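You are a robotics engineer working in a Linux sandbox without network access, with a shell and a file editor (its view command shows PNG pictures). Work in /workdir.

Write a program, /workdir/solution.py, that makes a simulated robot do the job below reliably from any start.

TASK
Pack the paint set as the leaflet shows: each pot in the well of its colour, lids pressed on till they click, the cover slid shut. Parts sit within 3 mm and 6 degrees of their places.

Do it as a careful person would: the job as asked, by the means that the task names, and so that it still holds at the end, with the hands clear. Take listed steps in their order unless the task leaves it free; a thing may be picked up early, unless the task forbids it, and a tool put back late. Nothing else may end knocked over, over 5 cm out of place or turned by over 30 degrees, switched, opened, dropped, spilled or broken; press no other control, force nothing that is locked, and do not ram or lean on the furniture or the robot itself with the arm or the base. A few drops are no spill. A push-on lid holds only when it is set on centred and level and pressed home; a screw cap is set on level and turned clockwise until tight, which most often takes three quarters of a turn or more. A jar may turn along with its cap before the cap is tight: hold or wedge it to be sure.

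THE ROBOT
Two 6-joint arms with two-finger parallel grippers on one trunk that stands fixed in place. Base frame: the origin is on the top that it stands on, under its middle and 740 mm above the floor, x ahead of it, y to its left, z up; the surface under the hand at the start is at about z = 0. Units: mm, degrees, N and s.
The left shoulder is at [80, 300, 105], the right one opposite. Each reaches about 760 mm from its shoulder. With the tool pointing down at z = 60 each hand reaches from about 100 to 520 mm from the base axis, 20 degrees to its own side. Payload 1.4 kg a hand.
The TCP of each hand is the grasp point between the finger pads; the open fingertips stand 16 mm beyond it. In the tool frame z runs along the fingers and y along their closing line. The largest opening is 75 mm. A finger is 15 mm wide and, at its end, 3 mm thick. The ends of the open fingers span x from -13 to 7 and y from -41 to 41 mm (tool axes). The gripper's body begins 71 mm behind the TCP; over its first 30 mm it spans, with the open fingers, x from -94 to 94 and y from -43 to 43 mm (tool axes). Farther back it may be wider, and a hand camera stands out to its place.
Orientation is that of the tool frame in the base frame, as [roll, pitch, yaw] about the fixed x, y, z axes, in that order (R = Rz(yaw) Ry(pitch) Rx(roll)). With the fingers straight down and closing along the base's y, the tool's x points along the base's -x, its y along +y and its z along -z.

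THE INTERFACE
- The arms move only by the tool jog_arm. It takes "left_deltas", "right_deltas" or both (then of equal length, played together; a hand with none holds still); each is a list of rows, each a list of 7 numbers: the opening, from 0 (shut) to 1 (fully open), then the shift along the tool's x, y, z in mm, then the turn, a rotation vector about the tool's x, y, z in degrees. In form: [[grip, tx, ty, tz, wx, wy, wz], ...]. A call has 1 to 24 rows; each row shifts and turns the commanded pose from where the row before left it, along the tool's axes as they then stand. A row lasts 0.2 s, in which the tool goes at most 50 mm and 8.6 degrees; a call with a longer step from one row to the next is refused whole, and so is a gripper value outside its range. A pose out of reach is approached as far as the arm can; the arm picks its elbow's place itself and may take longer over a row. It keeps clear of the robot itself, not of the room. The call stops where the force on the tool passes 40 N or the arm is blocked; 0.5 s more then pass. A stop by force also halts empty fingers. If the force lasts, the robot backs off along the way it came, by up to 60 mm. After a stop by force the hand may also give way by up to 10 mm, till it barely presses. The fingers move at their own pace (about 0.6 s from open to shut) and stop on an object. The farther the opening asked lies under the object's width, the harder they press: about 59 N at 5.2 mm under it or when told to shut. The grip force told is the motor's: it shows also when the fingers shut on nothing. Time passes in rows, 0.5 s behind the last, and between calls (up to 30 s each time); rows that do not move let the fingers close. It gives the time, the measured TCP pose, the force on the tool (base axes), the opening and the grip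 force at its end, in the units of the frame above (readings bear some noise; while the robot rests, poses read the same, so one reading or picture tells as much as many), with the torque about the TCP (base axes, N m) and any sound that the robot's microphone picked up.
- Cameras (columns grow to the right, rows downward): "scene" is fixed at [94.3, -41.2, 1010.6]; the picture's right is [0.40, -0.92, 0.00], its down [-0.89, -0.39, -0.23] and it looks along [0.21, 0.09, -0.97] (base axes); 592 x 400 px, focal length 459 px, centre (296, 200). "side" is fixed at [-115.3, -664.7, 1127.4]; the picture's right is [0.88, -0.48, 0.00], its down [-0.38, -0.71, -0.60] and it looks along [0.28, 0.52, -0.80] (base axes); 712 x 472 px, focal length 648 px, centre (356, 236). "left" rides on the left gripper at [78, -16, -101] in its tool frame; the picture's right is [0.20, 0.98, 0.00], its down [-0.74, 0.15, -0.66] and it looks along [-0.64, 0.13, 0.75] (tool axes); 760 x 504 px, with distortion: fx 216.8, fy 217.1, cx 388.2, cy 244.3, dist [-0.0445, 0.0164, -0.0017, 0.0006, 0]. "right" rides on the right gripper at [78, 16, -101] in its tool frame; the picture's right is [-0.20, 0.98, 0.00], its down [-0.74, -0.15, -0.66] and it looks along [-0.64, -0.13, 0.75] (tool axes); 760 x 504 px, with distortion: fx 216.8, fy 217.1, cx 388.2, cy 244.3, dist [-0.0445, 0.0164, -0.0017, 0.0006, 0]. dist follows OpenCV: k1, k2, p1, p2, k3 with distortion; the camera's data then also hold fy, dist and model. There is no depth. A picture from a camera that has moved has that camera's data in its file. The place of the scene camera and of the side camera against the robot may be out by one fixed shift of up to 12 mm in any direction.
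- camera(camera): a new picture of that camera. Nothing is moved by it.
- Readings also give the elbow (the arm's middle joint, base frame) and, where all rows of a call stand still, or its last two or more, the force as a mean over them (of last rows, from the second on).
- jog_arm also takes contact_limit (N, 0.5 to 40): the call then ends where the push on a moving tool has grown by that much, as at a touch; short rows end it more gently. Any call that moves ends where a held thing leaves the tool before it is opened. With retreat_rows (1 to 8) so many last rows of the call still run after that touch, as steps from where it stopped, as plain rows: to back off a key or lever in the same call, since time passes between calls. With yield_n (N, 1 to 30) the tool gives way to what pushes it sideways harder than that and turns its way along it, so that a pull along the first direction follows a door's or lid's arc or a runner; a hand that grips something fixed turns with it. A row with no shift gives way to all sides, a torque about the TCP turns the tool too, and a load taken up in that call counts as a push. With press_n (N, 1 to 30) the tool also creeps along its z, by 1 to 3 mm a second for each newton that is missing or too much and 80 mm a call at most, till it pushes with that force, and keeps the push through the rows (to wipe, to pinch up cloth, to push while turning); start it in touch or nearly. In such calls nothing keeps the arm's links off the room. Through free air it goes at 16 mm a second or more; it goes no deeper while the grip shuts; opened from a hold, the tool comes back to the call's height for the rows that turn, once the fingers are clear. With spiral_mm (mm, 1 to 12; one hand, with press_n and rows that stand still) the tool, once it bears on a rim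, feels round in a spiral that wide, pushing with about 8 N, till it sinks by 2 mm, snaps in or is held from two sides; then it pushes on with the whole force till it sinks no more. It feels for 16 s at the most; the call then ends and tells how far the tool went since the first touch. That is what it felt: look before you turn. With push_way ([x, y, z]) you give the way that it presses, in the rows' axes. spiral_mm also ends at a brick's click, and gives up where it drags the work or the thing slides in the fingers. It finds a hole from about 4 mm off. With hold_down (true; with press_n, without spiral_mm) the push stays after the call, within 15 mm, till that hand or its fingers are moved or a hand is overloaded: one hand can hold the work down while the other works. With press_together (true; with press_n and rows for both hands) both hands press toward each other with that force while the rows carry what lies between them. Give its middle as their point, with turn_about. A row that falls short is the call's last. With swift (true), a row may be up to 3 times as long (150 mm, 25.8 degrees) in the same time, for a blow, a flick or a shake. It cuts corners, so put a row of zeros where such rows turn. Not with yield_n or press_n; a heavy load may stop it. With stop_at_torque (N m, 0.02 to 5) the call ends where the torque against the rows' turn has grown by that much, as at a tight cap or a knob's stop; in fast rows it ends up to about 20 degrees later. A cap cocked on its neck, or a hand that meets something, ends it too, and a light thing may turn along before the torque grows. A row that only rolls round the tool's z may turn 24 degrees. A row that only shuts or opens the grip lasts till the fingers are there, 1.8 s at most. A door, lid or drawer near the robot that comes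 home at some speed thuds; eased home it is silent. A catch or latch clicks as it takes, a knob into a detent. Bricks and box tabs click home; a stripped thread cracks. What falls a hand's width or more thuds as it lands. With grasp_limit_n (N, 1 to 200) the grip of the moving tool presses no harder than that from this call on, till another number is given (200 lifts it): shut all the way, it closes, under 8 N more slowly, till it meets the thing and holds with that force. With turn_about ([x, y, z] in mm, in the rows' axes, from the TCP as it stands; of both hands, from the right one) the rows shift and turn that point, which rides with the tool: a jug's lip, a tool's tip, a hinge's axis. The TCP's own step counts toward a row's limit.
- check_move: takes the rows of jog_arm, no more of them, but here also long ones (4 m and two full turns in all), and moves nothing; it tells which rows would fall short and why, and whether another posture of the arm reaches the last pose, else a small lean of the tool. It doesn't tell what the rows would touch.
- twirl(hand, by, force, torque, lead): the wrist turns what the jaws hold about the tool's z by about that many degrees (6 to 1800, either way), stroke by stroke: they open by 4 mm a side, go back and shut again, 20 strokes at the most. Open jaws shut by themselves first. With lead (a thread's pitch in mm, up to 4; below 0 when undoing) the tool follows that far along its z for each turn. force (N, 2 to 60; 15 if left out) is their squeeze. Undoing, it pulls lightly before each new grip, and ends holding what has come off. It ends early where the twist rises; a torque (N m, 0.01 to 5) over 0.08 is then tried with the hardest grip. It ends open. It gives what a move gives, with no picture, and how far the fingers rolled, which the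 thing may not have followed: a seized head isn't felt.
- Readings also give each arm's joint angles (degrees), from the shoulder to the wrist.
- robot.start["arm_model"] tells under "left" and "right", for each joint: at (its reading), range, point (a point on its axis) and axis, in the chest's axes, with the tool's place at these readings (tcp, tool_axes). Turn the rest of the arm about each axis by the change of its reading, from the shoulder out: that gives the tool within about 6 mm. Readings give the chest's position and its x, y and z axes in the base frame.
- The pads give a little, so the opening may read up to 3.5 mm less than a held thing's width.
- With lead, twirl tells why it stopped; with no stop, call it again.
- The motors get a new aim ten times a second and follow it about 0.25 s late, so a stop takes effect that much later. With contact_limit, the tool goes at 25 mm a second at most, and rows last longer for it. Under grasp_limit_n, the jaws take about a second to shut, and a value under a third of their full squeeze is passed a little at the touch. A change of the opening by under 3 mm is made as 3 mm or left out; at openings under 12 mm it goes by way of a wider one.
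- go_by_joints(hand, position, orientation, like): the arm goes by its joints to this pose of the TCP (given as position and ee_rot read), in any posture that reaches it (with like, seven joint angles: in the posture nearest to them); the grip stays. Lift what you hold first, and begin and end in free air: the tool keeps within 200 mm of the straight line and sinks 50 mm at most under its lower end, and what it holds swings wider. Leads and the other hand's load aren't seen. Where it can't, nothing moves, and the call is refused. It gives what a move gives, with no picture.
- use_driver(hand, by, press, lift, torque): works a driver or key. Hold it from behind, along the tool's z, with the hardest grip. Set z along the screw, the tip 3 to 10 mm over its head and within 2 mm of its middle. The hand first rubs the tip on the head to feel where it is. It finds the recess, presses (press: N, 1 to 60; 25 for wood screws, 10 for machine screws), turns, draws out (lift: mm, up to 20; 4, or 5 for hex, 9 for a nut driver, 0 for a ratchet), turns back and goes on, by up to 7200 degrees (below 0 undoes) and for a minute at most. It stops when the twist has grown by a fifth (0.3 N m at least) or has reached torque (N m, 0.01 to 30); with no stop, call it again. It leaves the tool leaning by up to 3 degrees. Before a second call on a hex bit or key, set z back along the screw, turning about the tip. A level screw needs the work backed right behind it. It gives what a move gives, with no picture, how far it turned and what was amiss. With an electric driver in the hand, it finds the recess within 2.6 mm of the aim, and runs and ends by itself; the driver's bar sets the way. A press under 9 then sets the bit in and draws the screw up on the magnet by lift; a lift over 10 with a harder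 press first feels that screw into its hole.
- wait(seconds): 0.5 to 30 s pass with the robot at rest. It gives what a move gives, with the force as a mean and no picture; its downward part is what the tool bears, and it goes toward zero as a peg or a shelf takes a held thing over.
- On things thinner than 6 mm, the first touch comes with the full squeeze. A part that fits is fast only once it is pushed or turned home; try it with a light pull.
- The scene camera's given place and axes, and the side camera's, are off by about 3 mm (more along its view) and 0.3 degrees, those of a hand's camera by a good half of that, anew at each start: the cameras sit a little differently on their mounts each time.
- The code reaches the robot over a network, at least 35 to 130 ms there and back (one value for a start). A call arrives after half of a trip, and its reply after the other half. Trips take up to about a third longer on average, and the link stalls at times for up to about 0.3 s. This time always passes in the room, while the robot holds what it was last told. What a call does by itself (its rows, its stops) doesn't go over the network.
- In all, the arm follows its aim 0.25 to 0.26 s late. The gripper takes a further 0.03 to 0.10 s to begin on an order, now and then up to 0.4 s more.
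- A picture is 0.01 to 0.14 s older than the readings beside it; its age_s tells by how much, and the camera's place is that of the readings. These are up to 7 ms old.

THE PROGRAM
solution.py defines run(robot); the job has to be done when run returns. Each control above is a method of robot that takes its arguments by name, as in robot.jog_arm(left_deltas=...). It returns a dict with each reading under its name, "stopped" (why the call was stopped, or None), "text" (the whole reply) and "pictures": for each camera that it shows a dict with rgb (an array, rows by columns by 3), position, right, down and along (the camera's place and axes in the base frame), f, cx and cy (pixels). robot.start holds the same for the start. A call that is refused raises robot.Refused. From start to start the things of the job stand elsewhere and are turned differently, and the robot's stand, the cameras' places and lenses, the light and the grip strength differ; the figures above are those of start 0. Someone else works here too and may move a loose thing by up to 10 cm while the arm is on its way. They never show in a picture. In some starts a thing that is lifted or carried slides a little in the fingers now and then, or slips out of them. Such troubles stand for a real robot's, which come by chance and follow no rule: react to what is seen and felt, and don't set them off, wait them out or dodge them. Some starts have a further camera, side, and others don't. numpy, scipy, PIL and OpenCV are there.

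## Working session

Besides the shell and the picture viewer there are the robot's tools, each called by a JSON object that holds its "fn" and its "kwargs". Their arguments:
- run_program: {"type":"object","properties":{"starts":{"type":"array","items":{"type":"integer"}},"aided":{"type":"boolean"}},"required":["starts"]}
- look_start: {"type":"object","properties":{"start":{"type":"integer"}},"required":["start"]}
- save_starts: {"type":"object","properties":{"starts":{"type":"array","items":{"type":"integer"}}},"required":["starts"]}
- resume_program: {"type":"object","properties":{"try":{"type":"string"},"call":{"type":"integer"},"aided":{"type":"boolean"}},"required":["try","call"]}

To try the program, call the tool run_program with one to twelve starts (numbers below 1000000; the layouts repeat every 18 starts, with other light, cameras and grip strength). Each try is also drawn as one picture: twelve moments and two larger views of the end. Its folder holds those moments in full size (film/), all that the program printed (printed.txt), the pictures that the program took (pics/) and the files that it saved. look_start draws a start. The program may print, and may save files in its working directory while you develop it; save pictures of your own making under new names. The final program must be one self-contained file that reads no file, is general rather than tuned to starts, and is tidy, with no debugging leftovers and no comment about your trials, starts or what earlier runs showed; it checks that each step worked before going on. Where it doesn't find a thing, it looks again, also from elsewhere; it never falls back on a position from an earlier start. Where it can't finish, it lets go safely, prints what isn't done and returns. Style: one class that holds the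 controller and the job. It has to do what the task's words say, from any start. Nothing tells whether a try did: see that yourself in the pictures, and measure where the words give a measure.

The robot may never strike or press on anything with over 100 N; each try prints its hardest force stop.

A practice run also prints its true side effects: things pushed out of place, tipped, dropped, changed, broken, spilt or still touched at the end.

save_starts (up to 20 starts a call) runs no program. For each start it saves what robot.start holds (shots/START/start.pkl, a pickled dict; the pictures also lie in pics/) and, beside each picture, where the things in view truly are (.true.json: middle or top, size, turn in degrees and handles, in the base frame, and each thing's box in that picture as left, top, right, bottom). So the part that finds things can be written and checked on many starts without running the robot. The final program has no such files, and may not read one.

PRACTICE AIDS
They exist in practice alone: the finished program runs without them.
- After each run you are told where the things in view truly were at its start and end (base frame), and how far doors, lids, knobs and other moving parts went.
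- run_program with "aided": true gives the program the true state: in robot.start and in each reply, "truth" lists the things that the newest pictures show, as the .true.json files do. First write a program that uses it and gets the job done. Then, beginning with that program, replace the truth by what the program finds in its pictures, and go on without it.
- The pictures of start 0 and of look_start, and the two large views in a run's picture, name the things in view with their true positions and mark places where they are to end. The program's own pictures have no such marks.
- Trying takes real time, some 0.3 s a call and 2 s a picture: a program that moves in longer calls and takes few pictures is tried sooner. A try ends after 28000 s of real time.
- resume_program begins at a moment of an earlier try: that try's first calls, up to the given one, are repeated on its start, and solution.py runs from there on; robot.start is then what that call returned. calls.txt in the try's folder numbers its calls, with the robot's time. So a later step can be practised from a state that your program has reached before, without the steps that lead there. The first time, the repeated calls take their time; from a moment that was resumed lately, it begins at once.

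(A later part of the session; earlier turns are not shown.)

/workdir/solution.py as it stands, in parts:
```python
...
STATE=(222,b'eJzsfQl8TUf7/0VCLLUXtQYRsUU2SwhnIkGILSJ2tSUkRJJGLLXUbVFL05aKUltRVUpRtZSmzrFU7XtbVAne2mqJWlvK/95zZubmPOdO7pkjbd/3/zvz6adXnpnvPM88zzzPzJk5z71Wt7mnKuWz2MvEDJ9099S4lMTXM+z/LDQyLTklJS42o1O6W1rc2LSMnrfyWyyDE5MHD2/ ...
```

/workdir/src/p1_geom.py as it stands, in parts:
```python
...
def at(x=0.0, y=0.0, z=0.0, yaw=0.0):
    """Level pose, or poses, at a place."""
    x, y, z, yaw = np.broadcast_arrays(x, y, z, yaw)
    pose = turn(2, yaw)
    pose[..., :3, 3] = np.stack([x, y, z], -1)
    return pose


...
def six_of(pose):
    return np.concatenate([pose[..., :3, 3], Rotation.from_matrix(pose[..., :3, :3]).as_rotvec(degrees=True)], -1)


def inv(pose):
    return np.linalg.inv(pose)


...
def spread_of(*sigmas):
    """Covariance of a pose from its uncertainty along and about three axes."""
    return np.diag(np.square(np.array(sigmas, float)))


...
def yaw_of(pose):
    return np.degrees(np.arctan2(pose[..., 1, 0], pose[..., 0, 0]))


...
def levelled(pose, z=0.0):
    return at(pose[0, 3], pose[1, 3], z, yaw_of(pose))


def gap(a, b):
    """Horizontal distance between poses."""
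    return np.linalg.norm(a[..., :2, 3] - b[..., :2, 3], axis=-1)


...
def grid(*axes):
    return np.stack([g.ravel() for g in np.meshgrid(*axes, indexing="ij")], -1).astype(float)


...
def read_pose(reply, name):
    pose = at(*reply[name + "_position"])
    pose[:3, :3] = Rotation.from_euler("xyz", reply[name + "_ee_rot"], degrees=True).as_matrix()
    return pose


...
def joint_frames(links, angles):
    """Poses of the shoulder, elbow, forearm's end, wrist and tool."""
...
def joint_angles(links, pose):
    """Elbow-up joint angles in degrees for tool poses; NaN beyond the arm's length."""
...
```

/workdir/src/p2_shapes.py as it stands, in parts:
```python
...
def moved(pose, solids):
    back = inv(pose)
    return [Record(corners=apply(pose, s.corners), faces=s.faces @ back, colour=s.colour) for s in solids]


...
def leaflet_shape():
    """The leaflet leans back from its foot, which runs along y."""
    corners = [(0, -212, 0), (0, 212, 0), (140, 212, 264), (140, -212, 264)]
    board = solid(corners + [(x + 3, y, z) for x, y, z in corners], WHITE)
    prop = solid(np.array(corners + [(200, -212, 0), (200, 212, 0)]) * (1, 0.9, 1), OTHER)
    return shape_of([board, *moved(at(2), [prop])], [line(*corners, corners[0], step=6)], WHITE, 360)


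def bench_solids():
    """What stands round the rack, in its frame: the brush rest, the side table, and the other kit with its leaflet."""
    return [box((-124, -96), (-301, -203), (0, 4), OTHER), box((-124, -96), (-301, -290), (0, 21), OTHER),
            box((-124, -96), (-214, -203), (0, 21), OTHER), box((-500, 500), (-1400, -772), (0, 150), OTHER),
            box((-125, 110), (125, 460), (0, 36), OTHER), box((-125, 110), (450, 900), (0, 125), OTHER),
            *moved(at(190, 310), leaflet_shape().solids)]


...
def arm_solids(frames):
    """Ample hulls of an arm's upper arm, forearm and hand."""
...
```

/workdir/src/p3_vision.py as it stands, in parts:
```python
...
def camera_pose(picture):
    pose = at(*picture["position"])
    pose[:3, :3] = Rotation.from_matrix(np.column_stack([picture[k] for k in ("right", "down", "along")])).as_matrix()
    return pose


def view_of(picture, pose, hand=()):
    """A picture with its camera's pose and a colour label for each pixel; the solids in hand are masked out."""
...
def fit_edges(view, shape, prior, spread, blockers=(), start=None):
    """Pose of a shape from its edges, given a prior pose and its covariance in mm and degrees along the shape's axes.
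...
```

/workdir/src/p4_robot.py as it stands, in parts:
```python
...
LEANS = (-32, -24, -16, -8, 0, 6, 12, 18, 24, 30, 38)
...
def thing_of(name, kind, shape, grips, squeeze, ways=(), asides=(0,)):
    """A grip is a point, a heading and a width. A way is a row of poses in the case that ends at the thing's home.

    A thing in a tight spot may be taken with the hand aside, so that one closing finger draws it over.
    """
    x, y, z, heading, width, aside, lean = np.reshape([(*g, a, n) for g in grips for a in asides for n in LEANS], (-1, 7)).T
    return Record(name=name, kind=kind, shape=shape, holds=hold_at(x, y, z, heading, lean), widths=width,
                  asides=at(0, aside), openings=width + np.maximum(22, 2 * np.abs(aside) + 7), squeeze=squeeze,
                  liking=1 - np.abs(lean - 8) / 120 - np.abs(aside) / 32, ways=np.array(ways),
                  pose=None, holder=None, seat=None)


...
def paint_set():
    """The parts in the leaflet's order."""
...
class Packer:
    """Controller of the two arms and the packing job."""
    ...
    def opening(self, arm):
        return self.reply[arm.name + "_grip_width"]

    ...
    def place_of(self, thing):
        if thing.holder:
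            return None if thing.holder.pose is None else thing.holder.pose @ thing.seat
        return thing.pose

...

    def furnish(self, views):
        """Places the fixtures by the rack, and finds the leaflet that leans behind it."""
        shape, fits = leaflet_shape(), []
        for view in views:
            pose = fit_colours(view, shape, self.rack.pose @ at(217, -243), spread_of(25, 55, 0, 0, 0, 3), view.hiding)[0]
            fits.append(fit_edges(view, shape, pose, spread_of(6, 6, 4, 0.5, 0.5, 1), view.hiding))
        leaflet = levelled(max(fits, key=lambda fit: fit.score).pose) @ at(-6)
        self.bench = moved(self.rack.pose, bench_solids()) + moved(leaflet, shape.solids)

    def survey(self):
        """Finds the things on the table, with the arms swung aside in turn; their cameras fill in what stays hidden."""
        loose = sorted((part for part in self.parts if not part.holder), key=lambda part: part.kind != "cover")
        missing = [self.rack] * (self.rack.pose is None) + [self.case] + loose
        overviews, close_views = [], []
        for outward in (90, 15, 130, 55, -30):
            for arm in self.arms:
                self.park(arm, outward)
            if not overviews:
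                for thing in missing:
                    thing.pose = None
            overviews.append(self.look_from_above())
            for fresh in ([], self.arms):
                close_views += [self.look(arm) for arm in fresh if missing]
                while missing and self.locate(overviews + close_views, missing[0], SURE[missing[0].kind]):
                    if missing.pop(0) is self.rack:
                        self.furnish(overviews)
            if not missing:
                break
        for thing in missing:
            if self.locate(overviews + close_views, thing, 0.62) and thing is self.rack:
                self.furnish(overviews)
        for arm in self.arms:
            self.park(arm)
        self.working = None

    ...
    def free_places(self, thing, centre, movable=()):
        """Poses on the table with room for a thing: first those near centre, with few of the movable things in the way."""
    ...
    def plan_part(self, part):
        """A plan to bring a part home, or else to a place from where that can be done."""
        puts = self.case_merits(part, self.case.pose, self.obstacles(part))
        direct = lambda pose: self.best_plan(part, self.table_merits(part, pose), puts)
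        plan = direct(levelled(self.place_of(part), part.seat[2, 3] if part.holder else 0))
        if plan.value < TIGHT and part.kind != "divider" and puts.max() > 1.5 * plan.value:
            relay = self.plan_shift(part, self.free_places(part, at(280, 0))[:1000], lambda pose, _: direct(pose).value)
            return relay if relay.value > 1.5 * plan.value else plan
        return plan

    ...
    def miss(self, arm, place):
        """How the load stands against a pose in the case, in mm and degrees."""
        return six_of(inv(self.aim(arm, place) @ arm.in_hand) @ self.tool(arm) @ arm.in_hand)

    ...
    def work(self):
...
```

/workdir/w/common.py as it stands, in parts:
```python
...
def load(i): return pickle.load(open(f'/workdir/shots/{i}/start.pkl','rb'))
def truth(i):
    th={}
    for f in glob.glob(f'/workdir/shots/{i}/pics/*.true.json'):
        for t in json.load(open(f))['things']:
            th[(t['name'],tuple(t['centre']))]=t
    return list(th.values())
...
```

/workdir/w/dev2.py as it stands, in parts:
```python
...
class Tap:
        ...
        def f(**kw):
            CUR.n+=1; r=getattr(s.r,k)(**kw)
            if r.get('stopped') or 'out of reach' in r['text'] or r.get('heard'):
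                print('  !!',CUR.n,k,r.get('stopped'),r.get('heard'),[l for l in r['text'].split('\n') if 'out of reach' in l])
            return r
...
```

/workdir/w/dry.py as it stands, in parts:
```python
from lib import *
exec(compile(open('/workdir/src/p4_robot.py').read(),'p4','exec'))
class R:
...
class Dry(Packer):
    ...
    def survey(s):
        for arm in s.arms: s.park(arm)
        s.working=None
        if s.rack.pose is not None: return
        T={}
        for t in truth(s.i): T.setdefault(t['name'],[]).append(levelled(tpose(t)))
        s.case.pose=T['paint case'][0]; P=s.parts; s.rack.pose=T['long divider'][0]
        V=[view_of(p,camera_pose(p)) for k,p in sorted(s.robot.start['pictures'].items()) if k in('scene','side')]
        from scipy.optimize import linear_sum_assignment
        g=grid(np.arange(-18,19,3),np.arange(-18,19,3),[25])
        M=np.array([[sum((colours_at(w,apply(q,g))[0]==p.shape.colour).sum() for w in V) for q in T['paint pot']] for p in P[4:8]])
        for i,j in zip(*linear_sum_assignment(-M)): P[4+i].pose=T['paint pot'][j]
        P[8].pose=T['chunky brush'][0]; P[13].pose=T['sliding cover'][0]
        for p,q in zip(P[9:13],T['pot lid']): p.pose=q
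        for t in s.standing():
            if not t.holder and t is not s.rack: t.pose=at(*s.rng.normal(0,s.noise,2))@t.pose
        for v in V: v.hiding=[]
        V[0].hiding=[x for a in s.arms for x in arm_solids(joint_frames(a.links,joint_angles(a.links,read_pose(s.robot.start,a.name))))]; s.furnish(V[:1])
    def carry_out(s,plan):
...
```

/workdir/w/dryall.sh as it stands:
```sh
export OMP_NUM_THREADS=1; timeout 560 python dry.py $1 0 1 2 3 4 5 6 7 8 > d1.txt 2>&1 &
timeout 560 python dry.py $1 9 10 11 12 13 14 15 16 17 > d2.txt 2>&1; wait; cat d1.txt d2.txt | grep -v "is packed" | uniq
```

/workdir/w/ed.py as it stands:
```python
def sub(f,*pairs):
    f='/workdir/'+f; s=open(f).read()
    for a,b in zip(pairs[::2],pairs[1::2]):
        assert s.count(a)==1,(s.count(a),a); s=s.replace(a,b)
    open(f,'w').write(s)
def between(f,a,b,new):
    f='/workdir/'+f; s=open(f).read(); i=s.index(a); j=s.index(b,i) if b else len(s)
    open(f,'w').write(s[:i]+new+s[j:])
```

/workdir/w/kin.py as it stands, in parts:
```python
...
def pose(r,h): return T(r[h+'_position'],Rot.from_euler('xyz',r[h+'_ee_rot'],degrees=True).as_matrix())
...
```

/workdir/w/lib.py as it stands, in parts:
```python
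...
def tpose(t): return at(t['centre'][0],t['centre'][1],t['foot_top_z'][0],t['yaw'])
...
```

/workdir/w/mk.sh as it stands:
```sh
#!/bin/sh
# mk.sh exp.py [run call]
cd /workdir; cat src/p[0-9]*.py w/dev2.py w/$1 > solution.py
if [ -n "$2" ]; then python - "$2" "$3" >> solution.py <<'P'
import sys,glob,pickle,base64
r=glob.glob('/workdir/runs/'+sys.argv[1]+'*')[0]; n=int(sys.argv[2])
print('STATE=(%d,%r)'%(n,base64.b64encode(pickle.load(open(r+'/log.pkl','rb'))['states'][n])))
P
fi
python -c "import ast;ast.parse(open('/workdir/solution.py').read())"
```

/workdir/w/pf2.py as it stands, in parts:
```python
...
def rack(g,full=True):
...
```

View /workdir/w/m.png

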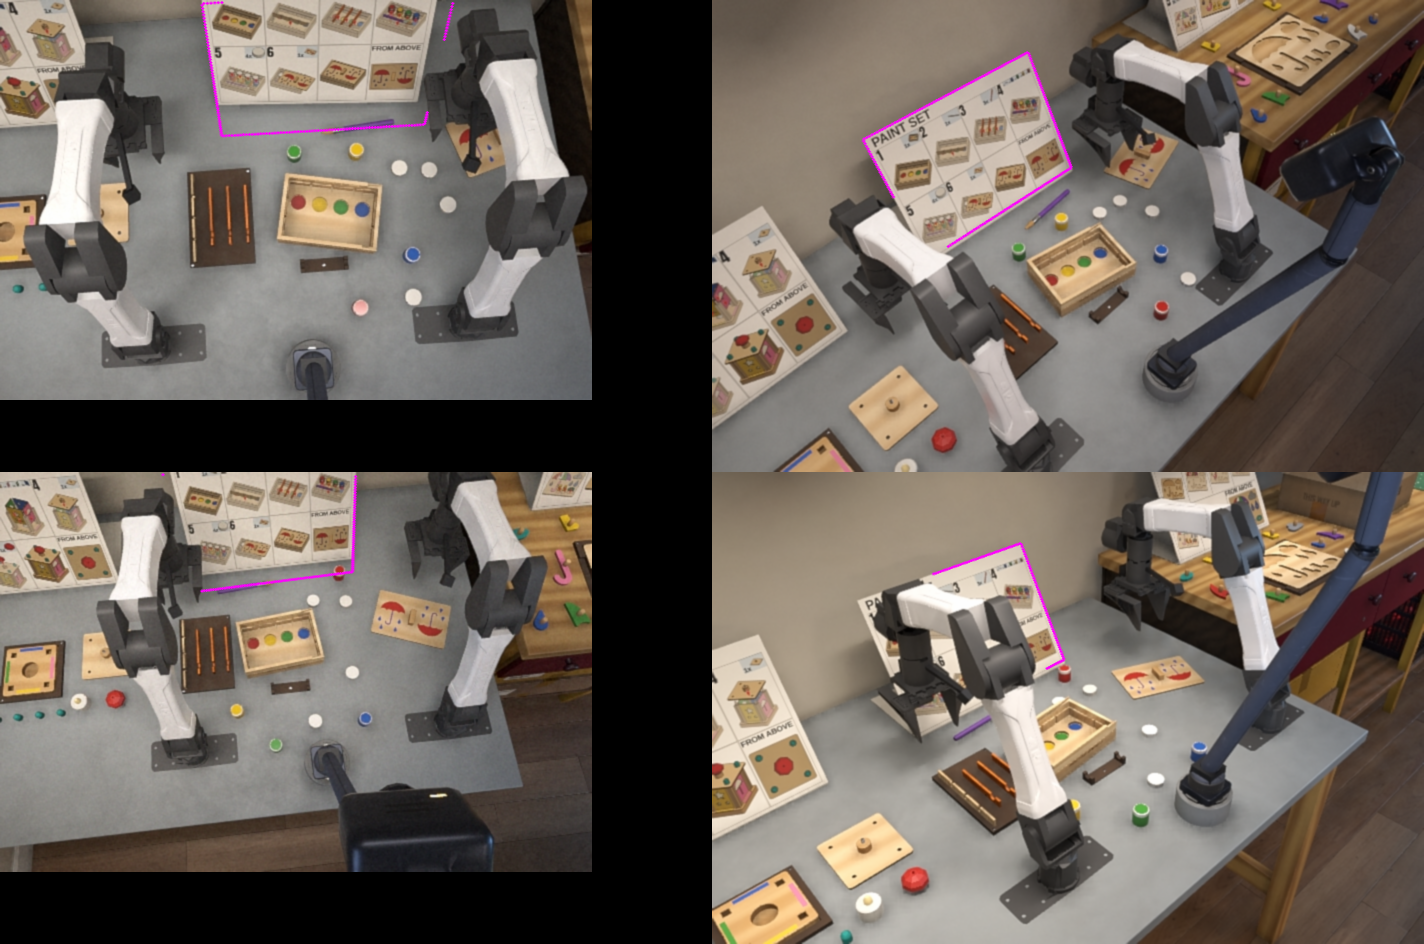

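```bash
cd /workdir/w; cat > lf.py <<'E'
from dbg import *
for i in range(18):
    r=R(); r.start=st=load(i); s=Dry(r); T=truth(i); rack=levelled(tpose([t for t in T if t['name']=='long divider'][0])); L=leaflet_shape(); o=[]; t0=time.time()
    H=[x for a in s.arms for x in arm_solids(joint_frames(a.links,joint_angles(a.links,read_pose(st,a.name))))]
    for k in('scene','side'):
        p=st['pictures'][k]; v=view_of(p,camera_pose(p))
        F=sorted([fit_edges(v,L,rack@at(x,y),spread_of(12,16,4,.3,.5,2),H) for x,y in grid(range(190,291,25),range(-350,-130,35))],key=lambda f:-f.score); f=F[0]
        alt=[g for g in F if gap(g.pose,f.pose)>22][0]
        o.append('%s %s n%d %.2f sc %.0f/%.0f'%(k,six_of(inv(rack)@f.pose)[[0,1,2,4,5]].round(),f.count,f.share,f.score,alt.score))
    print(i,*o,'%.1fs'%(time.time()-t0))
E
python lf.py
```

```text
0 scene [ 232. -232.   -1.    1.   -3.] n167 0.85 sc 170/149 side [ 248. -217.   -4.    1.   -2.] n188 0.98 sc 181/140 2.3s
1 scene [ 223. -226.    0.    0.    3.] n101 1.00 sc 206/172 side [ 235. -235.   -1.    1.    2.] n228 0.97 sc 179/156 2.3s
2 scene [ 244. -287.    6.    1.    3.] n198 0.87 sc 178/132 side [ 223. -283.   17.    2.    3.] n171 0.99 sc 186/185 2.4s
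3 scene [ 241. -249.   15.   -0.    2.] n214 0.97 sc 168/123 side [ 246. -262.   -6.    1.    2.] n155 0.98 sc 184/142 2.5s
4 scene [ 232. -264.    2.    3.   -1.] n194 1.00 sc 177/147 side [ 249. -240.   -7.    2.    0.] n168 0.99 sc 169/125 2.3s
5 scene [ 219. -291.   -3.    1.    1.] n145 0.83 sc 160/125 side [ 232. -305.   -0.    1.   -0.] n212 0.95 sc 158/156 2.1s
6 scene [ 227. -251.    6.    1.   -0.] n168 0.98 sc 198/127 side [ 245. -261.    7.    1.   -1.] n242 1.00 sc 180/122 2.3s
7 scene [ 238. -289.    5.    1.    3.] n157 0.98 sc 168/118 side [ 238. -275.   -1.    2.    3.] n236 0.91 sc 162/123 2.3s
8 scene [ 226. -264.   -4.    1.   -3.] n148 1.00 sc 198/176 side [ 246. -273.    2.    1.   -4.] n205 0.99 sc 168/124 2.1s
9 scene [ 219. -159.    0.    1.    1.] n141 1.00 sc 204/153 side [ 233. -159.   -0.    1.    1.] n168 0.99 sc 178/117 2.1s
10 scene [ 209. -314.    5.    1.   -1.] n180 0.85 sc 173/122 side [ 210. -300.   10.    2.   -1.] n150 0.96 sc 177/164 2.1s
11 scene [ 218. -304.    1.    2.    3.] n208 0.94 sc 168/119 side [ 225. -307.    4.    1.    2.] n199 0.91 sc 159/134 2.4s
12 scene [ 234. -245.   -2.    0.    0.] n119 0.99 sc 200/164 side [ 250. -267.   -2.    2.    1.] n103 1.00 sc 188/177 1.9s
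13 scene [ 245. -264.   -1.    1.   -1.] n147 1.00 sc 206/186 side [ 263. -242.   -8.    1.   -0.] n167 0.97 sc 177/140 2.0s
14 scene [ 206. -295.    9.   -2.   -0.] n242 0.80 sc 153/109 side [ 202. -316.    3.    1.   -1.] n242 1.00 sc 181/110 2.6s
15 scene [ 229. -193.   17.    1.   -3.] n139 1.00 sc 189/126 side [ 280. -232.   -4.    2.   -1.] n89 0.99 sc 193/189 1.9s
16 scene [ 237. -325.    7.    1.    3.] n226 0.97 sc 169/97 side [ 235. -333.    1.    1.    3.] n242 1.00 sc 167/116 2.5s
17 scene [ 236. -192.    7.    0.    1.] n242 0.99 sc 182/121 side [ 228. -207.    6.    2.    2.] n242 0.81 sc 156/119 2.5s
```

```bash
cd /workdir/w; python - <<'E'
from ed import *
f='src/p4_robot.py'
between(f,'    def furnish(','    def survey(','''    def furnish(self, view):
        """Places the fixtures by the rack, and finds the leaflet that leans somewhere behind it."""
        shape, spread = leaflet_shape(), spread_of(12, 16, 4, 0.3, 0.5, 2)
        fits = [fit_edges(view, shape, self.rack.pose @ at(x, y), spread, view.hiding)
                for x, y in grid(range(190, 291, 25), range(-350, -130, 35))]
        leaflet = levelled(max(fits, key=lambda fit: fit.score).pose) @ at(-4)
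        self.bench = moved(self.rack.pose, bench_solids()) + moved(leaflet, shape.solids)

''')
s=open('/workdir/'+f).read().replace('self.furnish(overviews)','self.furnish(overviews[0])'); open('/workdir/'+f,'w').write(s)
sub(f,'liking=1 - np.abs(lean - 8) / 120 - np.abs(aside) / 32,','liking=(1 - np.abs(lean - 8) / 120) * (1 - np.abs(aside) / 36),',
'self.free_places(part, at(280, 0))[:1000]','self.free_places(part, (part.pose + self.case.pose) / 2)[:1000]')
sub('w/dry.py','s.furnish(V[:1])','s.furnish(V[0])')
E
sh dryall.sh 4 | sed 's/[a-z]*:[LR][-0-9]*[a-f]*\/0\.[5-9][0-9] //g'
cat > dev3.py <<'E'
import pickle,traceback,time,zlib,base64
np.set_printoptions(suppress=True,precision=1,linewidth=200)
LOG=[];MOVES=[];STATES={};VIEWS=[];CUR=Record(n=0,quiet=False)
_fit_edges=fit_edges
def fit_edges(view,shape,pose,spread,blockers=(),start=None):
    f=_fit_edges(view,shape,pose,spread,blockers,start)
    LOG.append(dict(n=CUR.n,pose=view.pose,tool=getattr(view,'tool',None),w=getattr(view,'w',None),shape=shape,prior=pose,spread=spread,blockers=blockers,start=start,fit=f))
    return f
_print=print; OUT=open('dev.txt','w')
def say(*a): _print(CUR.n,*a,file=OUT,flush=True)
def print(*a): _print(CUR.n,*a); say('>>',*a)
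class Tap:
    def __init__(s,r): s.r=r; s.start=r.start; s.Refused=r.Refused
    def __getattr__(s,k):
        def f(**kw):
            CUR.n+=1; r=getattr(s.r,k)(**kw)
            if r.get('stopped') or 'out of reach' in r['text'] or r.get('heard'):
                say('  !!',k,r.get('stopped'),r.get('heard'),[l for l in r['text'].split('\n') if 'out of reach' in l])
            if 'truth' in r and k=='camera': CUR.truth=r['truth']
            return r
        return f
def P3(p): return None if p is None else np.array([*p[:3,3],yaw_of(p)]).round().astype(int)
class Dev(Packer):
    def jog(s,arm,steps,**o):
        Packer.jog(s,arm,steps,**o); MOVES.append(dict(n=CUR.n,h=arm.name,cmd=arm.command,o=o,r={k:v for k,v in s.reply.items() if k not in('pictures','truth')}))
    def mark(s,tag):
        d={k:v for k,v in s.__dict__.items() if k!='robot'}; d['reply']={k:v for k,v in s.reply.items() if k not in('pictures','truth')}
        STATES[CUR.n]=zlib.compress(pickle.dumps(d)); say('# mark',tag)
    def look(s,arm):
        v=Packer.look(s,arm); v.w=s.opening(arm); VIEWS.append(dict(n=CUR.n,pose=v.pose,hiding=v.hiding,tool=v.tool,w=v.w)); return v
    def look_from_above(s):
        v=Packer.look_from_above(s); VIEWS.append(dict(n=CUR.n,pose=v.pose,hiding=v.hiding)); return v
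    def locate(s,views,thing,least):
        r=Packer.locate(s,views,thing,least); say('  locate',thing.name,len(views),least,P3(thing.pose)); return r
    def calibrate(s,arm):
        Packer.calibrate(s,arm); say('calibrated',arm.name,arm.offsets,arm.lens[:3,3],sum(x.arm is arm for x in s.sightings))
    def align_overview(s):
        Packer.align_overview(s); say('shift',s.scene_shift[:2,3])
    def spot(s,view,thing,error):
        b=thing.pose; n=len(LOG); f=Packer.spot(s,view,thing,error); g=max((l['fit'] for l in LOG[n:]),key=lambda f:f.score)
        if not f or thing is not s.case or np.abs(six_of(inv(b)@g.pose)).max()>3: say('  spot',thing.name,'OK' if f else 'FAIL',g.count,round(g.share,2),six_of(inv(b)@g.pose),'z',g.pose[2,3].round(1))
        return f
    def watch_load(s,view,blockers=()):
        b=view.arm.taken; Packer.watch_load(s,view,blockers); f,g=LOG[-2]['fit'],LOG[-1]['fit']
        s.lastload=(f.count,round(float(f.share),2),six_of(inv(b)@view.arm.in_hand),'slid %.0f'%(g.score-f.score),'w',s.opening(view.arm))
        if not len(blockers): say('  load',*s.lastload)
    def where(s,arm):
        w=arm.load.ways[:,-1]; m=[s.miss(arm,h) for h in w]; return min(m,key=lambda x:abs(x[5]))
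    def watch(s,arm,*a):
        n=len(LOG); p=Packer.watch(s,arm,*a); g=LOG[-3]['fit']; say('  watch',s.where(arm),'case',g.count,round(g.share,2),round(p,1),'| load',*s.lastload,'trim',arm.trim); return p
    def push(s,arm,*a,**k):
        Packer.push(s,arm,*a,**k); say('  push',s.where(arm),'F',s.reply[arm.name+'_force'])
    def wiggle(s,arm,*a):
        Packer.wiggle(s,arm,*a); say('  wiggle',a[1:],s.where(arm),'F',s.reply[arm.name+'_force'])
    def carry_out(s,p):
        say('==',p.thing.name,p.arm.name,'lean',LEANS[p.hold%len(LEANS)],'hold',p.hold//len(LEANS),'val %.2f'%p.value,'from',P3(s.place_of(p.thing)),'goal',P3(p.goal),'case',P3(s.case.pose))
        Packer.carry_out(s,p)
    def pack(s,part):
        if part.holder is s.case: return True
        s.mark(part.name); return Packer.pack(s,part)
    def prepare(s):
        if not s.resumed: Packer.prepare(s)
def run(robot):
    t0=time.time()
    if 'STATE' in globals():
        s=Dev.__new__(Dev); s.__dict__.update(pickle.loads(zlib.decompress(base64.b64decode(STATE[1])))); s.robot=Tap(robot); CUR.n=STATE[0]; s.resumed=True
        for a,b in zip(s.parts,paint_set()): a.__dict__.update({k:v for k,v in b.__dict__.items() if k not in('pose','holder','seat')})
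    else: s=Dev(Tap(robot)); s.resumed=False
    try: main(s)
    except Exception: print(traceback.format_exc())
    finally:
        pickle.dump(dict(log=LOG,moves=MOVES,states=STATES,views=VIEWS,sightings=s.sightings,arms=[(a.offsets,a.lens) for a in s.arms]),open('log.pkl','wb')); print('real %.0f'%(time.time()-t0))
def main(s): s.work()
E
sed -i 's/dev2.py/dev3.py/' mk.sh; touch none.py; ./mk.sh none.py
```

```text
0 CALl15 CALr15 | calls 309 6s
1 CALr14 pot:R0/0.40 CALl15 | calls 308 6s
2 CALr15 cas:R18e/0.64->(335,-50,165) CALl15 | calls 319 11s
3 CALl15 cas:L18/0.87->(360,50,-59) CALr15 bru:L0/0.46 | calls 328 8s
4 CALl15 CALr15 bru:R38b/0.29->(235,90,-90) bru:R18b/0.40 | calls 316 6s
5 CALr15 CALl15 lid:L12/0.93->(445,125,-30) cas:L30c/0.64->(385,-25,-90) | calls 331 14s
6 CALr14 lid:R38/0.05 | calls 280 6s
7 CALr14 | calls 285 5s
8 CALr15 CALl15 bru:R0b/0.33 | calls 312 6s
9 CALr15 CALl15 | calls 315 6s
10 CALr15 CALl15 | calls 311 6s
11 CALr15 CALl15 bru:R0/0.64->(375,-295,-105) | calls 329 8s
12 CALl15 CALr15 | calls 309 6s
13 CALl15 CALr15 bru:L30b/0.64->(340,-15,-165) | calls 326 6s
14 CALr14 pot:R-8/0.33->(165,-365,-75) pot:R0/0.28 lid:R-32b/0.03->(165,-330,-90) [gap 4 room 10] [gap 3 room 7] [gap -4 room 25] lid:R-16/0.34 | calls 310 8s
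15 CALl15 CALr15 bru:R6b/0.65->(235,-50,150) | calls 325 6s
16 CALr15 CALl15 pot:R0/0.47 | calls 311 7s
17 CALr14 cas:R12d/0.87->(335,-375,-165) bru:R6/0.80->(165,-470,-135) lid:R12c/0.41 cov:R18b/0.89->(305,-540,-165) | calls 325 8s
```

{"fn": "run_program", "kwargs": {"starts": [36,39,43,45]}}

```text
start 36: the program ran to its end; ended at 1120 s after 554 calls; force stops 0; side effects: none; picture: runs/023_start36/film.png
truly, at the start (base frame, mm): paint case middle [318.0, 82.0, 26.0], turned -85.0 degrees; long divider middle [300.0, 312.0, 14.0], turned 0.0 degrees; short divider middle [300.0, 277.0, 14.0], turned 0.0 degrees; short divider middle [300.0, 242.0, 14.0], turned 0.0 degrees; short divider middle [300.0, 207.0, 14.0], turned 0.0 degrees; paint pot middle [446.0, -49.0, 16.0], turned 110.0 degrees; paint pot middle [462.0, 154.0, 16.0], turned 57.0 degrees; paint pot middle [353.0, -139.0, 16.0], turned 165.0 degrees; paint pot middle [113.0, 81.0, 16.0], turned 134.0 degrees; chunky brush middle [263.0, -71.0, 6.0], turned 15.0 degrees; sliding cover middle [267.0, -298.0, 10.0], turned -83.0 degrees; pot lid middle [448.0, 254.0, 6.0], turned 48.0 degrees; pot lid middle [59.0, -71.0, 6.0], turned -174.0 degrees; pot lid middle [225.0, -152.0, 6.0], turned 53.0 degrees; pot lid middle [128.0, 14.0, 6.0], turned 124.0 degrees; umbrella piece middle [363.0, -506.0, 141.0], turned -70.0 degrees
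truly, at the end (base frame, mm): paint case middle [364.0, -15.0, 26.0], turned -99.0 degrees; long divider middle [348.0, -12.0, 21.0], turned -99.0 degrees; short divider middle [370.0, 28.0, 21.0], turned -9.0 degrees; short divider middle [364.0, -15.0, 21.0], turned -9.0 degrees; short divider middle [357.0, -57.0, 21.0], turned -9.0 degrees; paint pot middle [393.0, 45.0, 20.0], turned 100.0 degrees; paint pot middle [387.0, 3.0, 20.0], turned -25.0 degrees; paint pot middle [381.0, -40.0, 20.0], turned 127.0 degrees; paint pot middle [374.0, -82.0, 20.0], turned 108.0 degrees; chunky brush middle [327.0, -11.0, 29.0], turned -99.0 degrees; sliding cover middle [302.0, -140.0, 38.0], turned -6.0 degrees; pot lid middle [374.0, -82.0, 35.0], turned -51.0 degrees; pot lid middle [393.0, 45.0, 35.0], turned 87.0 degrees; pot lid middle [387.0, 3.0, 35.0], turned 29.0 degrees; pot lid middle [381.0, -40.0, 35.0], turned 101.0 degrees; large raindrop piece middle [247.0, -505.0, 141.0], turned -105.0 degrees
137 red pot: the red pot is not where it was
183 red pot: the red pot does not go into its place
221 red pot: the red pot does not go into its place
342 lid of the red pot: a place is out of the right arm's reach
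455 cover: the case is not where it was
496 cover: the cover is not where it was
527 cover: no arm can bring the cover to its place
554 cover: no arm can bring the cover to its place
554 Not done: cover
554 real 1481

start 39: the program ran to its end; ended at 444 s after 251 calls; force stops 0; side effects: none; picture: runs/023_start39/film.png
truly, at the start (base frame, mm): paint case middle [353.0, 33.0, 26.0], turned -12.0 degrees; long divider middle [300.0, 312.0, 14.0], turned 0.0 degrees; short divider middle [300.0, 277.0, 14.0], turned 0.0 degrees; short divider middle [300.0, 242.0, 14.0], turned 0.0 degrees; short divider middle [300.0, 207.0, 14.0], turned 0.0 degrees; paint pot middle [205.0, -143.0, 16.0], turned -36.0 degrees; paint pot middle [550.0, -218.0, 16.0], turned 151.0 degrees; paint pot middle [202.0, -70.0, 16.0], turned 116.0 degrees; paint pot middle [93.0, -64.0, 16.0], turned -150.0 degrees; chunky brush middle [147.0, 190.0, 6.0], turned -109.0 degrees; sliding cover middle [271.0, -346.0, 10.0], turned -3.0 degrees; pot lid middle [244.0, -198.0, 6.0], turned 82.0 degrees; pot lid middle [397.0, -121.0, 6.0], turned 144.0 degrees; pot lid middle [327.0, -139.0, 6.0], turned -156.0 degrees; pot lid middle [420.0, -197.0, 6.0], turned 144.0 degrees; umbrella piece middle [363.0, -506.0, 141.0], turned -70.0 degrees
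truly, at the end (base frame, mm): paint case middle [354.0, 26.0, 26.0], turned -60.0 degrees; long divider middle [340.0, 18.0, 21.0], turned -60.0 degrees; short divider middle [332.0, 63.0, 21.0], turned 30.0 degrees; short divider middle [353.0, 26.0, 21.0], turned 30.0 degrees; short divider middle [375.0, -11.0, 21.0], turned 30.0 degrees; paint pot middle [338.0, 92.0, 20.0], turned -22.0 degrees; paint pot middle [361.0, 54.0, 20.0], turned -119.0 degrees; paint pot middle [382.0, 18.0, 20.0], turned 131.0 degrees; paint pot middle [404.0, -19.0, 20.0], turned -120.0 degrees; chunky brush middle [147.0, 190.0, 6.0], turned -109.0 degrees; sliding cover middle [271.0, -346.0, 10.0], turned -3.0 degrees; pot lid middle [244.0, -198.0, 6.0], turned 82.0 degrees; pot lid middle [397.0, -121.0, 6.0], turned 144.0 degrees; pot lid middle [327.0, -139.0, 6.0], turned -156.0 degrees; pot lid middle [420.0, -197.0, 6.0], turned 144.0 degrees; umbrella knob middle [205.0, 480.0, 18.0], turned -90.0 degrees
250 brush: the right arm stopped short (out of reach)
251 the right arm stopped short (out of reach)
251 Not done: brush, lid of the red pot, lid of the yellow pot, lid of the green pot, lid of the blue pot, cover
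251 real 535

start 43: the program ran to its end; ended at 593 s after 365 calls; force stops 0; side effects: none; picture: runs/023_start43/film.png
truly, at the start (base frame, mm): paint case middle [296.0, -389.0, 26.0], turned -88.0 degrees; long divider middle [300.0, -88.0, 14.0], turned 0.0 degrees; short divider middle [300.0, -123.0, 14.0], turned 0.0 degrees; short divider middle [300.0, -158.0, 14.0], turned 0.0 degrees; short divider middle [300.0, -193.0, 14.0], turned 0.0 degrees; paint pot middle [415.0, -632.0, 16.0], turned 151.0 degrees; paint pot middle [470.0, -435.0, 16.0], turned 89.0 degrees; paint pot middle [193.0, -473.0, 16.0], turned 17.0 degrees; paint pot middle [296.0, -558.0, 16.0], turned 103.0 degrees; chunky brush middle [411.0, -374.0, 6.0], turned 92.0 degrees; sliding cover middle [231.0, -741.0, 10.0], turned 9.0 degrees; pot lid middle [476.0, -271.0, 6.0], turned 14.0 degrees; pot lid middle [78.0, -573.0, 6.0], turned -56.0 degrees; pot lid middle [479.0, -369.0, 6.0], turned 88.0 degrees; pot lid middle [433.0, -522.0, 6.0], turned 130.0 degrees; night light base middle [300.0, 285.0, 9.0], turned -90.0 degrees
truly, at the end (base frame, mm): paint case middle [385.0, -536.0, 26.0], turned -151.0 degrees; long divider middle [377.0, -522.0, 21.0], turned -151.0 degrees; short divider middle [422.0, -515.0, 21.0], turned -61.0 degrees; short divider middle [385.0, -536.0, 21.0], turned -61.0 degrees; short divider middle [347.0, -556.0, 21.0], turned -61.0 degrees; paint pot middle [451.0, -523.0, 20.0], turned 47.0 degrees; paint pot middle [414.0, -543.0, 20.0], turned -46.0 degrees; paint pot middle [376.0, -564.0, 20.0], turned -133.0 degrees; paint pot middle [339.0, -585.0, 20.0], turned 1.0 degrees; chunky brush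 middle [368.0, -503.0, 29.0], turned -151.0 degrees; sliding cover middle [380.0, -539.0, 54.0], turned 29.0 degrees; pot lid middle [376.0, -564.0, 35.0], turned -135.0 degrees; pot lid middle [339.0, -585.0, 35.0], turned -116.0 degrees; pot lid middle [451.0, -523.0, 35.0], turned -46.0 degrees; pot lid middle [414.0, -543.0, 35.0], turned 11.0 degrees; cap bead middle [187.0, 260.0, 9.0], turned -90.0 degrees
319 cover: the cover does not go into its place
330 cover: something holds the right arm back
334 cover: the cover is not where it was
365 cover: the cover or the case is nowhere to be seen
365 Not done: cover
365 real 888

start 45: the program ran to its end; ended at 790 s after 465 calls; force stops 0; side effects: none; picture: runs/023_start45/film.png
truly, at the start (base frame, mm): paint case middle [293.0, -87.0, 26.0], turned -91.0 degrees; long divider middle [300.0, 212.0, 14.0], turned 0.0 degrees; short divider middle [300.0, 177.0, 14.0], turned 0.0 degrees; short divider middle [300.0, 142.0, 14.0], turned 0.0 degrees; short divider middle [300.0, 107.0, 14.0], turned 0.0 degrees; paint pot middle [111.0, -25.0, 16.0], turned 14.0 degrees; paint pot middle [324.0, -258.0, 16.0], turned 109.0 degrees; paint pot middle [397.0, -219.0, 16.0], turned -114.0 degrees; paint pot middle [153.0, 44.0, 16.0], turned 166.0 degrees; chunky brush middle [449.0, 78.0, 6.0], turned -76.0 degrees; sliding cover middle [243.0, -443.0, 10.0], turned -177.0 degrees; pot lid middle [409.0, -120.0, 6.0], turned -149.0 degrees; pot lid middle [58.0, -153.0, 6.0], turned 119.0 degrees; pot lid middle [455.0, -291.0, 6.0], turned -112.0 degrees; pot lid middle [134.0, -124.0, 6.0], turned -34.0 degrees; roof plate middle [325.0, 405.0, 15.0], turned -90.0 degrees
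truly, at the end (base frame, mm): paint case middle [286.0, -65.0, 26.0], turned -89.0 degrees; long divider middle [270.0, -66.0, 21.0], turned -89.0 degrees; short divider middle [285.0, -22.0, 21.0], turned 1.0 degrees; short divider middle [286.0, -65.0, 21.0], turned 1.0 degrees; short divider middle [287.0, -108.0, 21.0], turned 1.0 degrees; paint pot middle [305.0, 0.0, 20.0], turned -8.0 degrees; paint pot middle [305.0, -44.0, 20.0], turned -168.0 degrees; paint pot middle [307.0, -87.0, 20.0], turned -41.0 degrees; paint pot middle [308.0, -130.0, 20.0], turned 179.0 degrees; chunky brush middle [249.0, -68.0, 29.0], turned -89.0 degrees; sliding cover middle [286.0, -67.0, 54.0], turned 91.0 degrees; pot lid middle [305.0, 0.0, 35.0], turned -90.0 degrees; pot lid middle [308.0, -130.0, 35.0], turned 164.0 degrees; pot lid middle [307.0, -87.0, 35.0], turned -22.0 degrees; pot lid middle [305.0, -44.0, 35.0], turned -3.0 degrees; large raindrop piece middle [247.0, -605.0, 141.0], turned -105.0 degrees
89 long divider: the long divider does not go into its place
197 yellow pot: the yellow pot is not where it was
395 cover: the case is not where it was
420 cover: the case is not where it was
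465 The paint set is packed.
465 real 1091
```

```bash
cd /workdir; sed -n '1,400p' runs/023_start45/dev.txt | cut -c1-190 | awk 'NR<=75'
```

```text
7   locate rack 1 0.8 [299 203   0   0]
7   locate case 1 0.8 [293 -95   0 -91]
7   locate cover 1 0.85 [ 244 -453    0 -177]
7   locate red pot 1 0.72 [112 -32   0   0]
7   locate yellow pot 1 0.72 [ 327 -269    0    0]
7   locate green pot 1 0.72 [ 399 -229    0    0]
7   locate blue pot 1 0.72 [153  36   0   0]
7   locate brush 1 0.86 [452  69   0 -75]
7   locate lid of the red pot 1 0.89 [ 413 -129    0    0]
7   locate lid of the yellow pot 1 0.89 [ 134 -134    0    0]
7   locate lid of the green pot 1 0.89 [ 459 -301    0    0]
7   locate lid of the blue pot 1 0.89 [  58 -162    0    0]
14   spot case OK 509 0.85 [-29.3 -10.1  12.5  -0.3   5.   -0.5] z 12.5
16   spot case OK 518 0.88 [ 3.9 -1.5  4.2 -0.8  4.6 -1.1] z 4.2
18   spot case OK 573 0.88 [ 1.8 -2.4 -0.6 -1.5  4.3 -0.4] z -0.6
20   spot case OK 509 0.98 [-1.6  1.6  3.1 -1.   4.6  1.6] z 3.1
22   spot case OK 560 0.95 [ 2.1  3.4  1.4 -0.6  4.7 -2. ] z 1.4
24   spot case OK 540 0.89 [-3.1 -0.8  6.3 -0.8  5.1  1.1] z 6.3
26   spot case OK 472 0.92 [ 3.2 -2.1 -0.4 -0.9  4.5 -0.5] z -0.4
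26 calibrated right [ 0.  -0.7  0.6  2.8 -3.7  1.3] [  78.9   15.3 -100.1] 7
30   locate case 1 0.8 [293 -95   0 -91]
30 shift [-10.5  -1.8]
30 # mark long divider
30 == long divider left lean 12 hold 0 val 0.83 from [289 201   3   0] goal None case [283 -97   0 -91]
37   spot case OK 480 0.94 [-1.6  1.9  6.   0.  -1.5 -1.1] z 6.0
39   spot case OK 519 0.95 [-3.1  1.5  2.5 -0.6 -1.6  0.4] z 2.5
45   spot case OK 540 0.92 [ 3.9 -1.9  2.7 -0.4 -1.3 -0.1] z 2.7
47   spot case OK 498 0.95 [-1.2  2.   4.1 -0.3 -1.4  0.3] z 4.1
49 calibrated left [ 0.  -0.8  0.8  0.9  1.1  0.7] [  75.5  -13.4 -102.7] 7
49 == long divider left lean 12 hold 0 val 0.94 from [289 201   3   0] goal None case [289 -83   0 -91]
51   spot rack OK 562 0.98 [ 5.4 15.8 -0.6  0.3 -0.1  0.3] z -0.6
51 == long divider left lean 12 hold 0 val 0.95 from [294 217   2   0] goal None case [289 -83   0 -91]
53   spot rack OK 567 0.98 [-0.4 -0.1 -0.2  0.   0.1 -0.1] z -0.9
55   spot rack OK 503 0.96 [-1.3 -0.9 -0.1 -0.   0.1 -0. ] z -1.0
59   load 51 0.96 [-0.3  0.3  0.1 -0.1 -0.2 -0. ] slid -5 w 3.1
61   watch [-2.4  3.5 56.   0.3  0.  14.3] case 501 0.89 4.4 | load 50 0.95 [-0.4  0.2  0.2 -0.  -0.1 -0. ] slid -7 w 3.1 trim [0. 0. 0.]
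63   watch [ 1.   0.1 25.5  0.1  0.3  0.3] case 489 0.97 1.4 | load 51 0.93 [-0.3  0.1  0.1  0.  -0.  -0.1] slid -2 w 3.1 trim [-0.4  0.1  0.4]
64   push [-0.1 -0.2 13.9  0.2  0.1  0.3] F [2.1, -5.2, 5.2]
65   push [ 0.5 -0.4  9.8  0.3 -0.1  0.2] F [3.4, -5.1, 10.2]
66   wiggle (3, 3, 0) [ 0.6  0.6  9.7  0.4 -1.   0.2] F [-5.4, 8.6, 0.7]
67   watch [ 0.6 -0.3  9.9  0.4  4.8 -0.1] case 430 0.95 1.2 | load 41 0.8 [-1.1  0.  -0.1 -0.   5.8 -0.4] slid 34 w 3.1 trim [-0.4  0.1  0.4]
69   spot case FAIL 439 0.5 [ 3.2  3.2  2.4 -0.6 -2.2 -0.1] z 1.0
69   spot case OK 431 0.97 [ 1.5  0.3  5.5 -1.3 -2.1  2.3] z 5.5
69   watch [ 0.8 -0.2 10.1  0.2  4.5 -0.1] case 431 0.97 7.4 | load 48 0.98 [ 0.1  0.  -0.   0.   0.  -0. ] slid 0 w 3.1 trim [ 0.3 -1.5  2. ]
70   push [-5.1 -3.4 10.2 -0.8  2.1  0.2] F [1.1, -1.5, 2.7]
71   push [-2.6 -3.4  0.5 -0.5  0.7  0.1] F [3.1, -3.4, 4.4]
72   spot case OK 430 0.95 [-5.8 -3.1 -6.3  1.   2.3  0.4] z -0.9
72   watch [ 3.2 -0.3  8.6 -1.6 -1.4 -1. ] case 430 0.95 6.4 | load 33 1.0 [ 1.  -0.2  1.4 -0.   0.3 -0.6] slid 11 w 3.1 trim [ 0.3 -1.5  2. ]
74   spot case OK 471 0.95 [-4.1 -2.6  3.2  0.2  1.1  0.4] z 2.4
74   watch [ 1.7 -0.1 14.1 -1.1  2.9 -0.4] case 471 0.95 4.8 | load 43 0.86 [-0.4 -0.  -0.9 -0.1  3.6 -0.1] slid 24 w 3.1 trim [ 1.3 -1.6  3.6]
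75   push [-4.4 -2.6 10.2 -0.8  1.8 -0. ] F [2.2, -3.3, 3.1]
76   push [-3.3 -2.1  2.6 -0.6  0.7  0.1] F [1.7, -1.2, 4.0]
77   wiggle (3, 3, 0) [ 1.5  0.1  1.4 -0.5 -0.1 -0.2] F [-3.1, 3.8, -1.9]
78   watch [ 1.9 -0.1  4.1 -0.3  0.9 -0.7] case 425 0.93 2.3 | load 33 0.97 [-0.1 -0.1 -0.1 -0.  -0.1 -0. ] slid -0 w 3.1 trim [ 1.3 -1.6  3.6]
80   watch [ 2.6  0.5 29.  -0.   0.4 -0.3] case 500 0.97 0.9 | load 59 0.86 [-0.3 -0.1 -0.   0.2 -0.  -0. ] slid 0 w 3.1 trim [ 0.9 -0.4  2.5]
81   push [ 1.9  0.2 20.1 -0.2 -0.1 -0.1] F [0.7, -1.2, 3.9]
82   wiggle (0, 4, 1.2) [ 2.2 -0.4 19.  -0.5 -0.5  0.1] F [-2.9, 5.6, 0.5]
83   wiggle (0, 6, 1.7999999999999998) [ 3.6  1.9 18.2 -0.  -0.6 -0.2] F [-2.8, 4.0, 0.4]
84   wiggle (0, 9, 2.6999999999999997) [ 3.7  2.2 18.3  0.2 -0.6 -0.4] F [-2.7, 4.4, 0.2]
85   push [ 4.3  1.7 17.3  0.6 -1.1 -0.1] F [1.4, -2.0, 11.9]
86   wiggle (3, 3, 0) [ 5.4  1.4 17.5  0.8 -2.1 -0.2] F [-3.3, 5.1, 5.4]
87   spot case OK 486 0.94 [ 3.1 -1.3 -2.1 -0.1  0.2  0.6] z -1.9
87   watch [ 2.4  2.5 19.8  0.6 -2.3 -1. ] case 486 0.94 4.4 | load 34 0.89 [ 0.1 -0.1  0.2 -0.   0.1 -0.2] slid 1 w 3.1 trim [ 0.9 -0.4  2.5]
89   watch [ 2.6 -0.7 25.8  0.   0.1 -0.1] case 496 0.95 0.3 | load 50 0.85 [ 0.3 -0.  -0.1  0.2  0.1 -0.2] slid 1 w 3.1 trim [1.1 0.5 2.5]
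89 >> long divider: the long divider does not go into its place
97 == long divider left lean 6 hold 1 val 0.63 from [273  55   0   0] goal None case [280 -71  -1 -89]
99   spot long divider OK 149 0.97 [ 2.2  0.2 -0.9 -0.3 -0.   0.6] z -0.9
101   spot long divider OK 133 0.96 [-0.2 -0.1  0.1  0.4  0.2 -0. ] z -0.8
105   load 45 0.96 [ 1.2 -0.2  0.8  0.   0.  -0. ] slid 1 w 3.1
107   watch [ 1.5 -0.3 56.1 -0.5  0.1 14.3] case 496 0.88 1.5 | load 45 0.94 [ 1.2 -0.3  0.7  0.   0.1  0. ] slid 3 w 3.1 trim [-0.1  0.3  0.5]
109   watch [-0.3  0.9 27.2  0.4 -0.3  0.3] case 471 0.93 2.1 | load 44 0.96 [ 1.1 -0.1  1.2  0.   0.  -0.1] slid 4 w 3.1 trim [ 0.2 -0.3  0.5]
110   push [ 0.2  0.2 10.3  0.1 -0.3  0.1] F [-2.0, 5.3, 0.0]
111   push [ 0.9 -1.1 -0.2  0.1 -0.1  0.1] F [1.4, -1.7, 4.7]
112   watch [-1.  -0.2 -0.8  0.3 -0.1 -0.2] case 413 0.9 2.0 | load 40 0.97 [ 0.2 -0.4 -0.1  0.   0.  -0.1] slid -0 w 3.1 trim [ 0.2 -0.3  0.5]
115 # mark short divider 1
```

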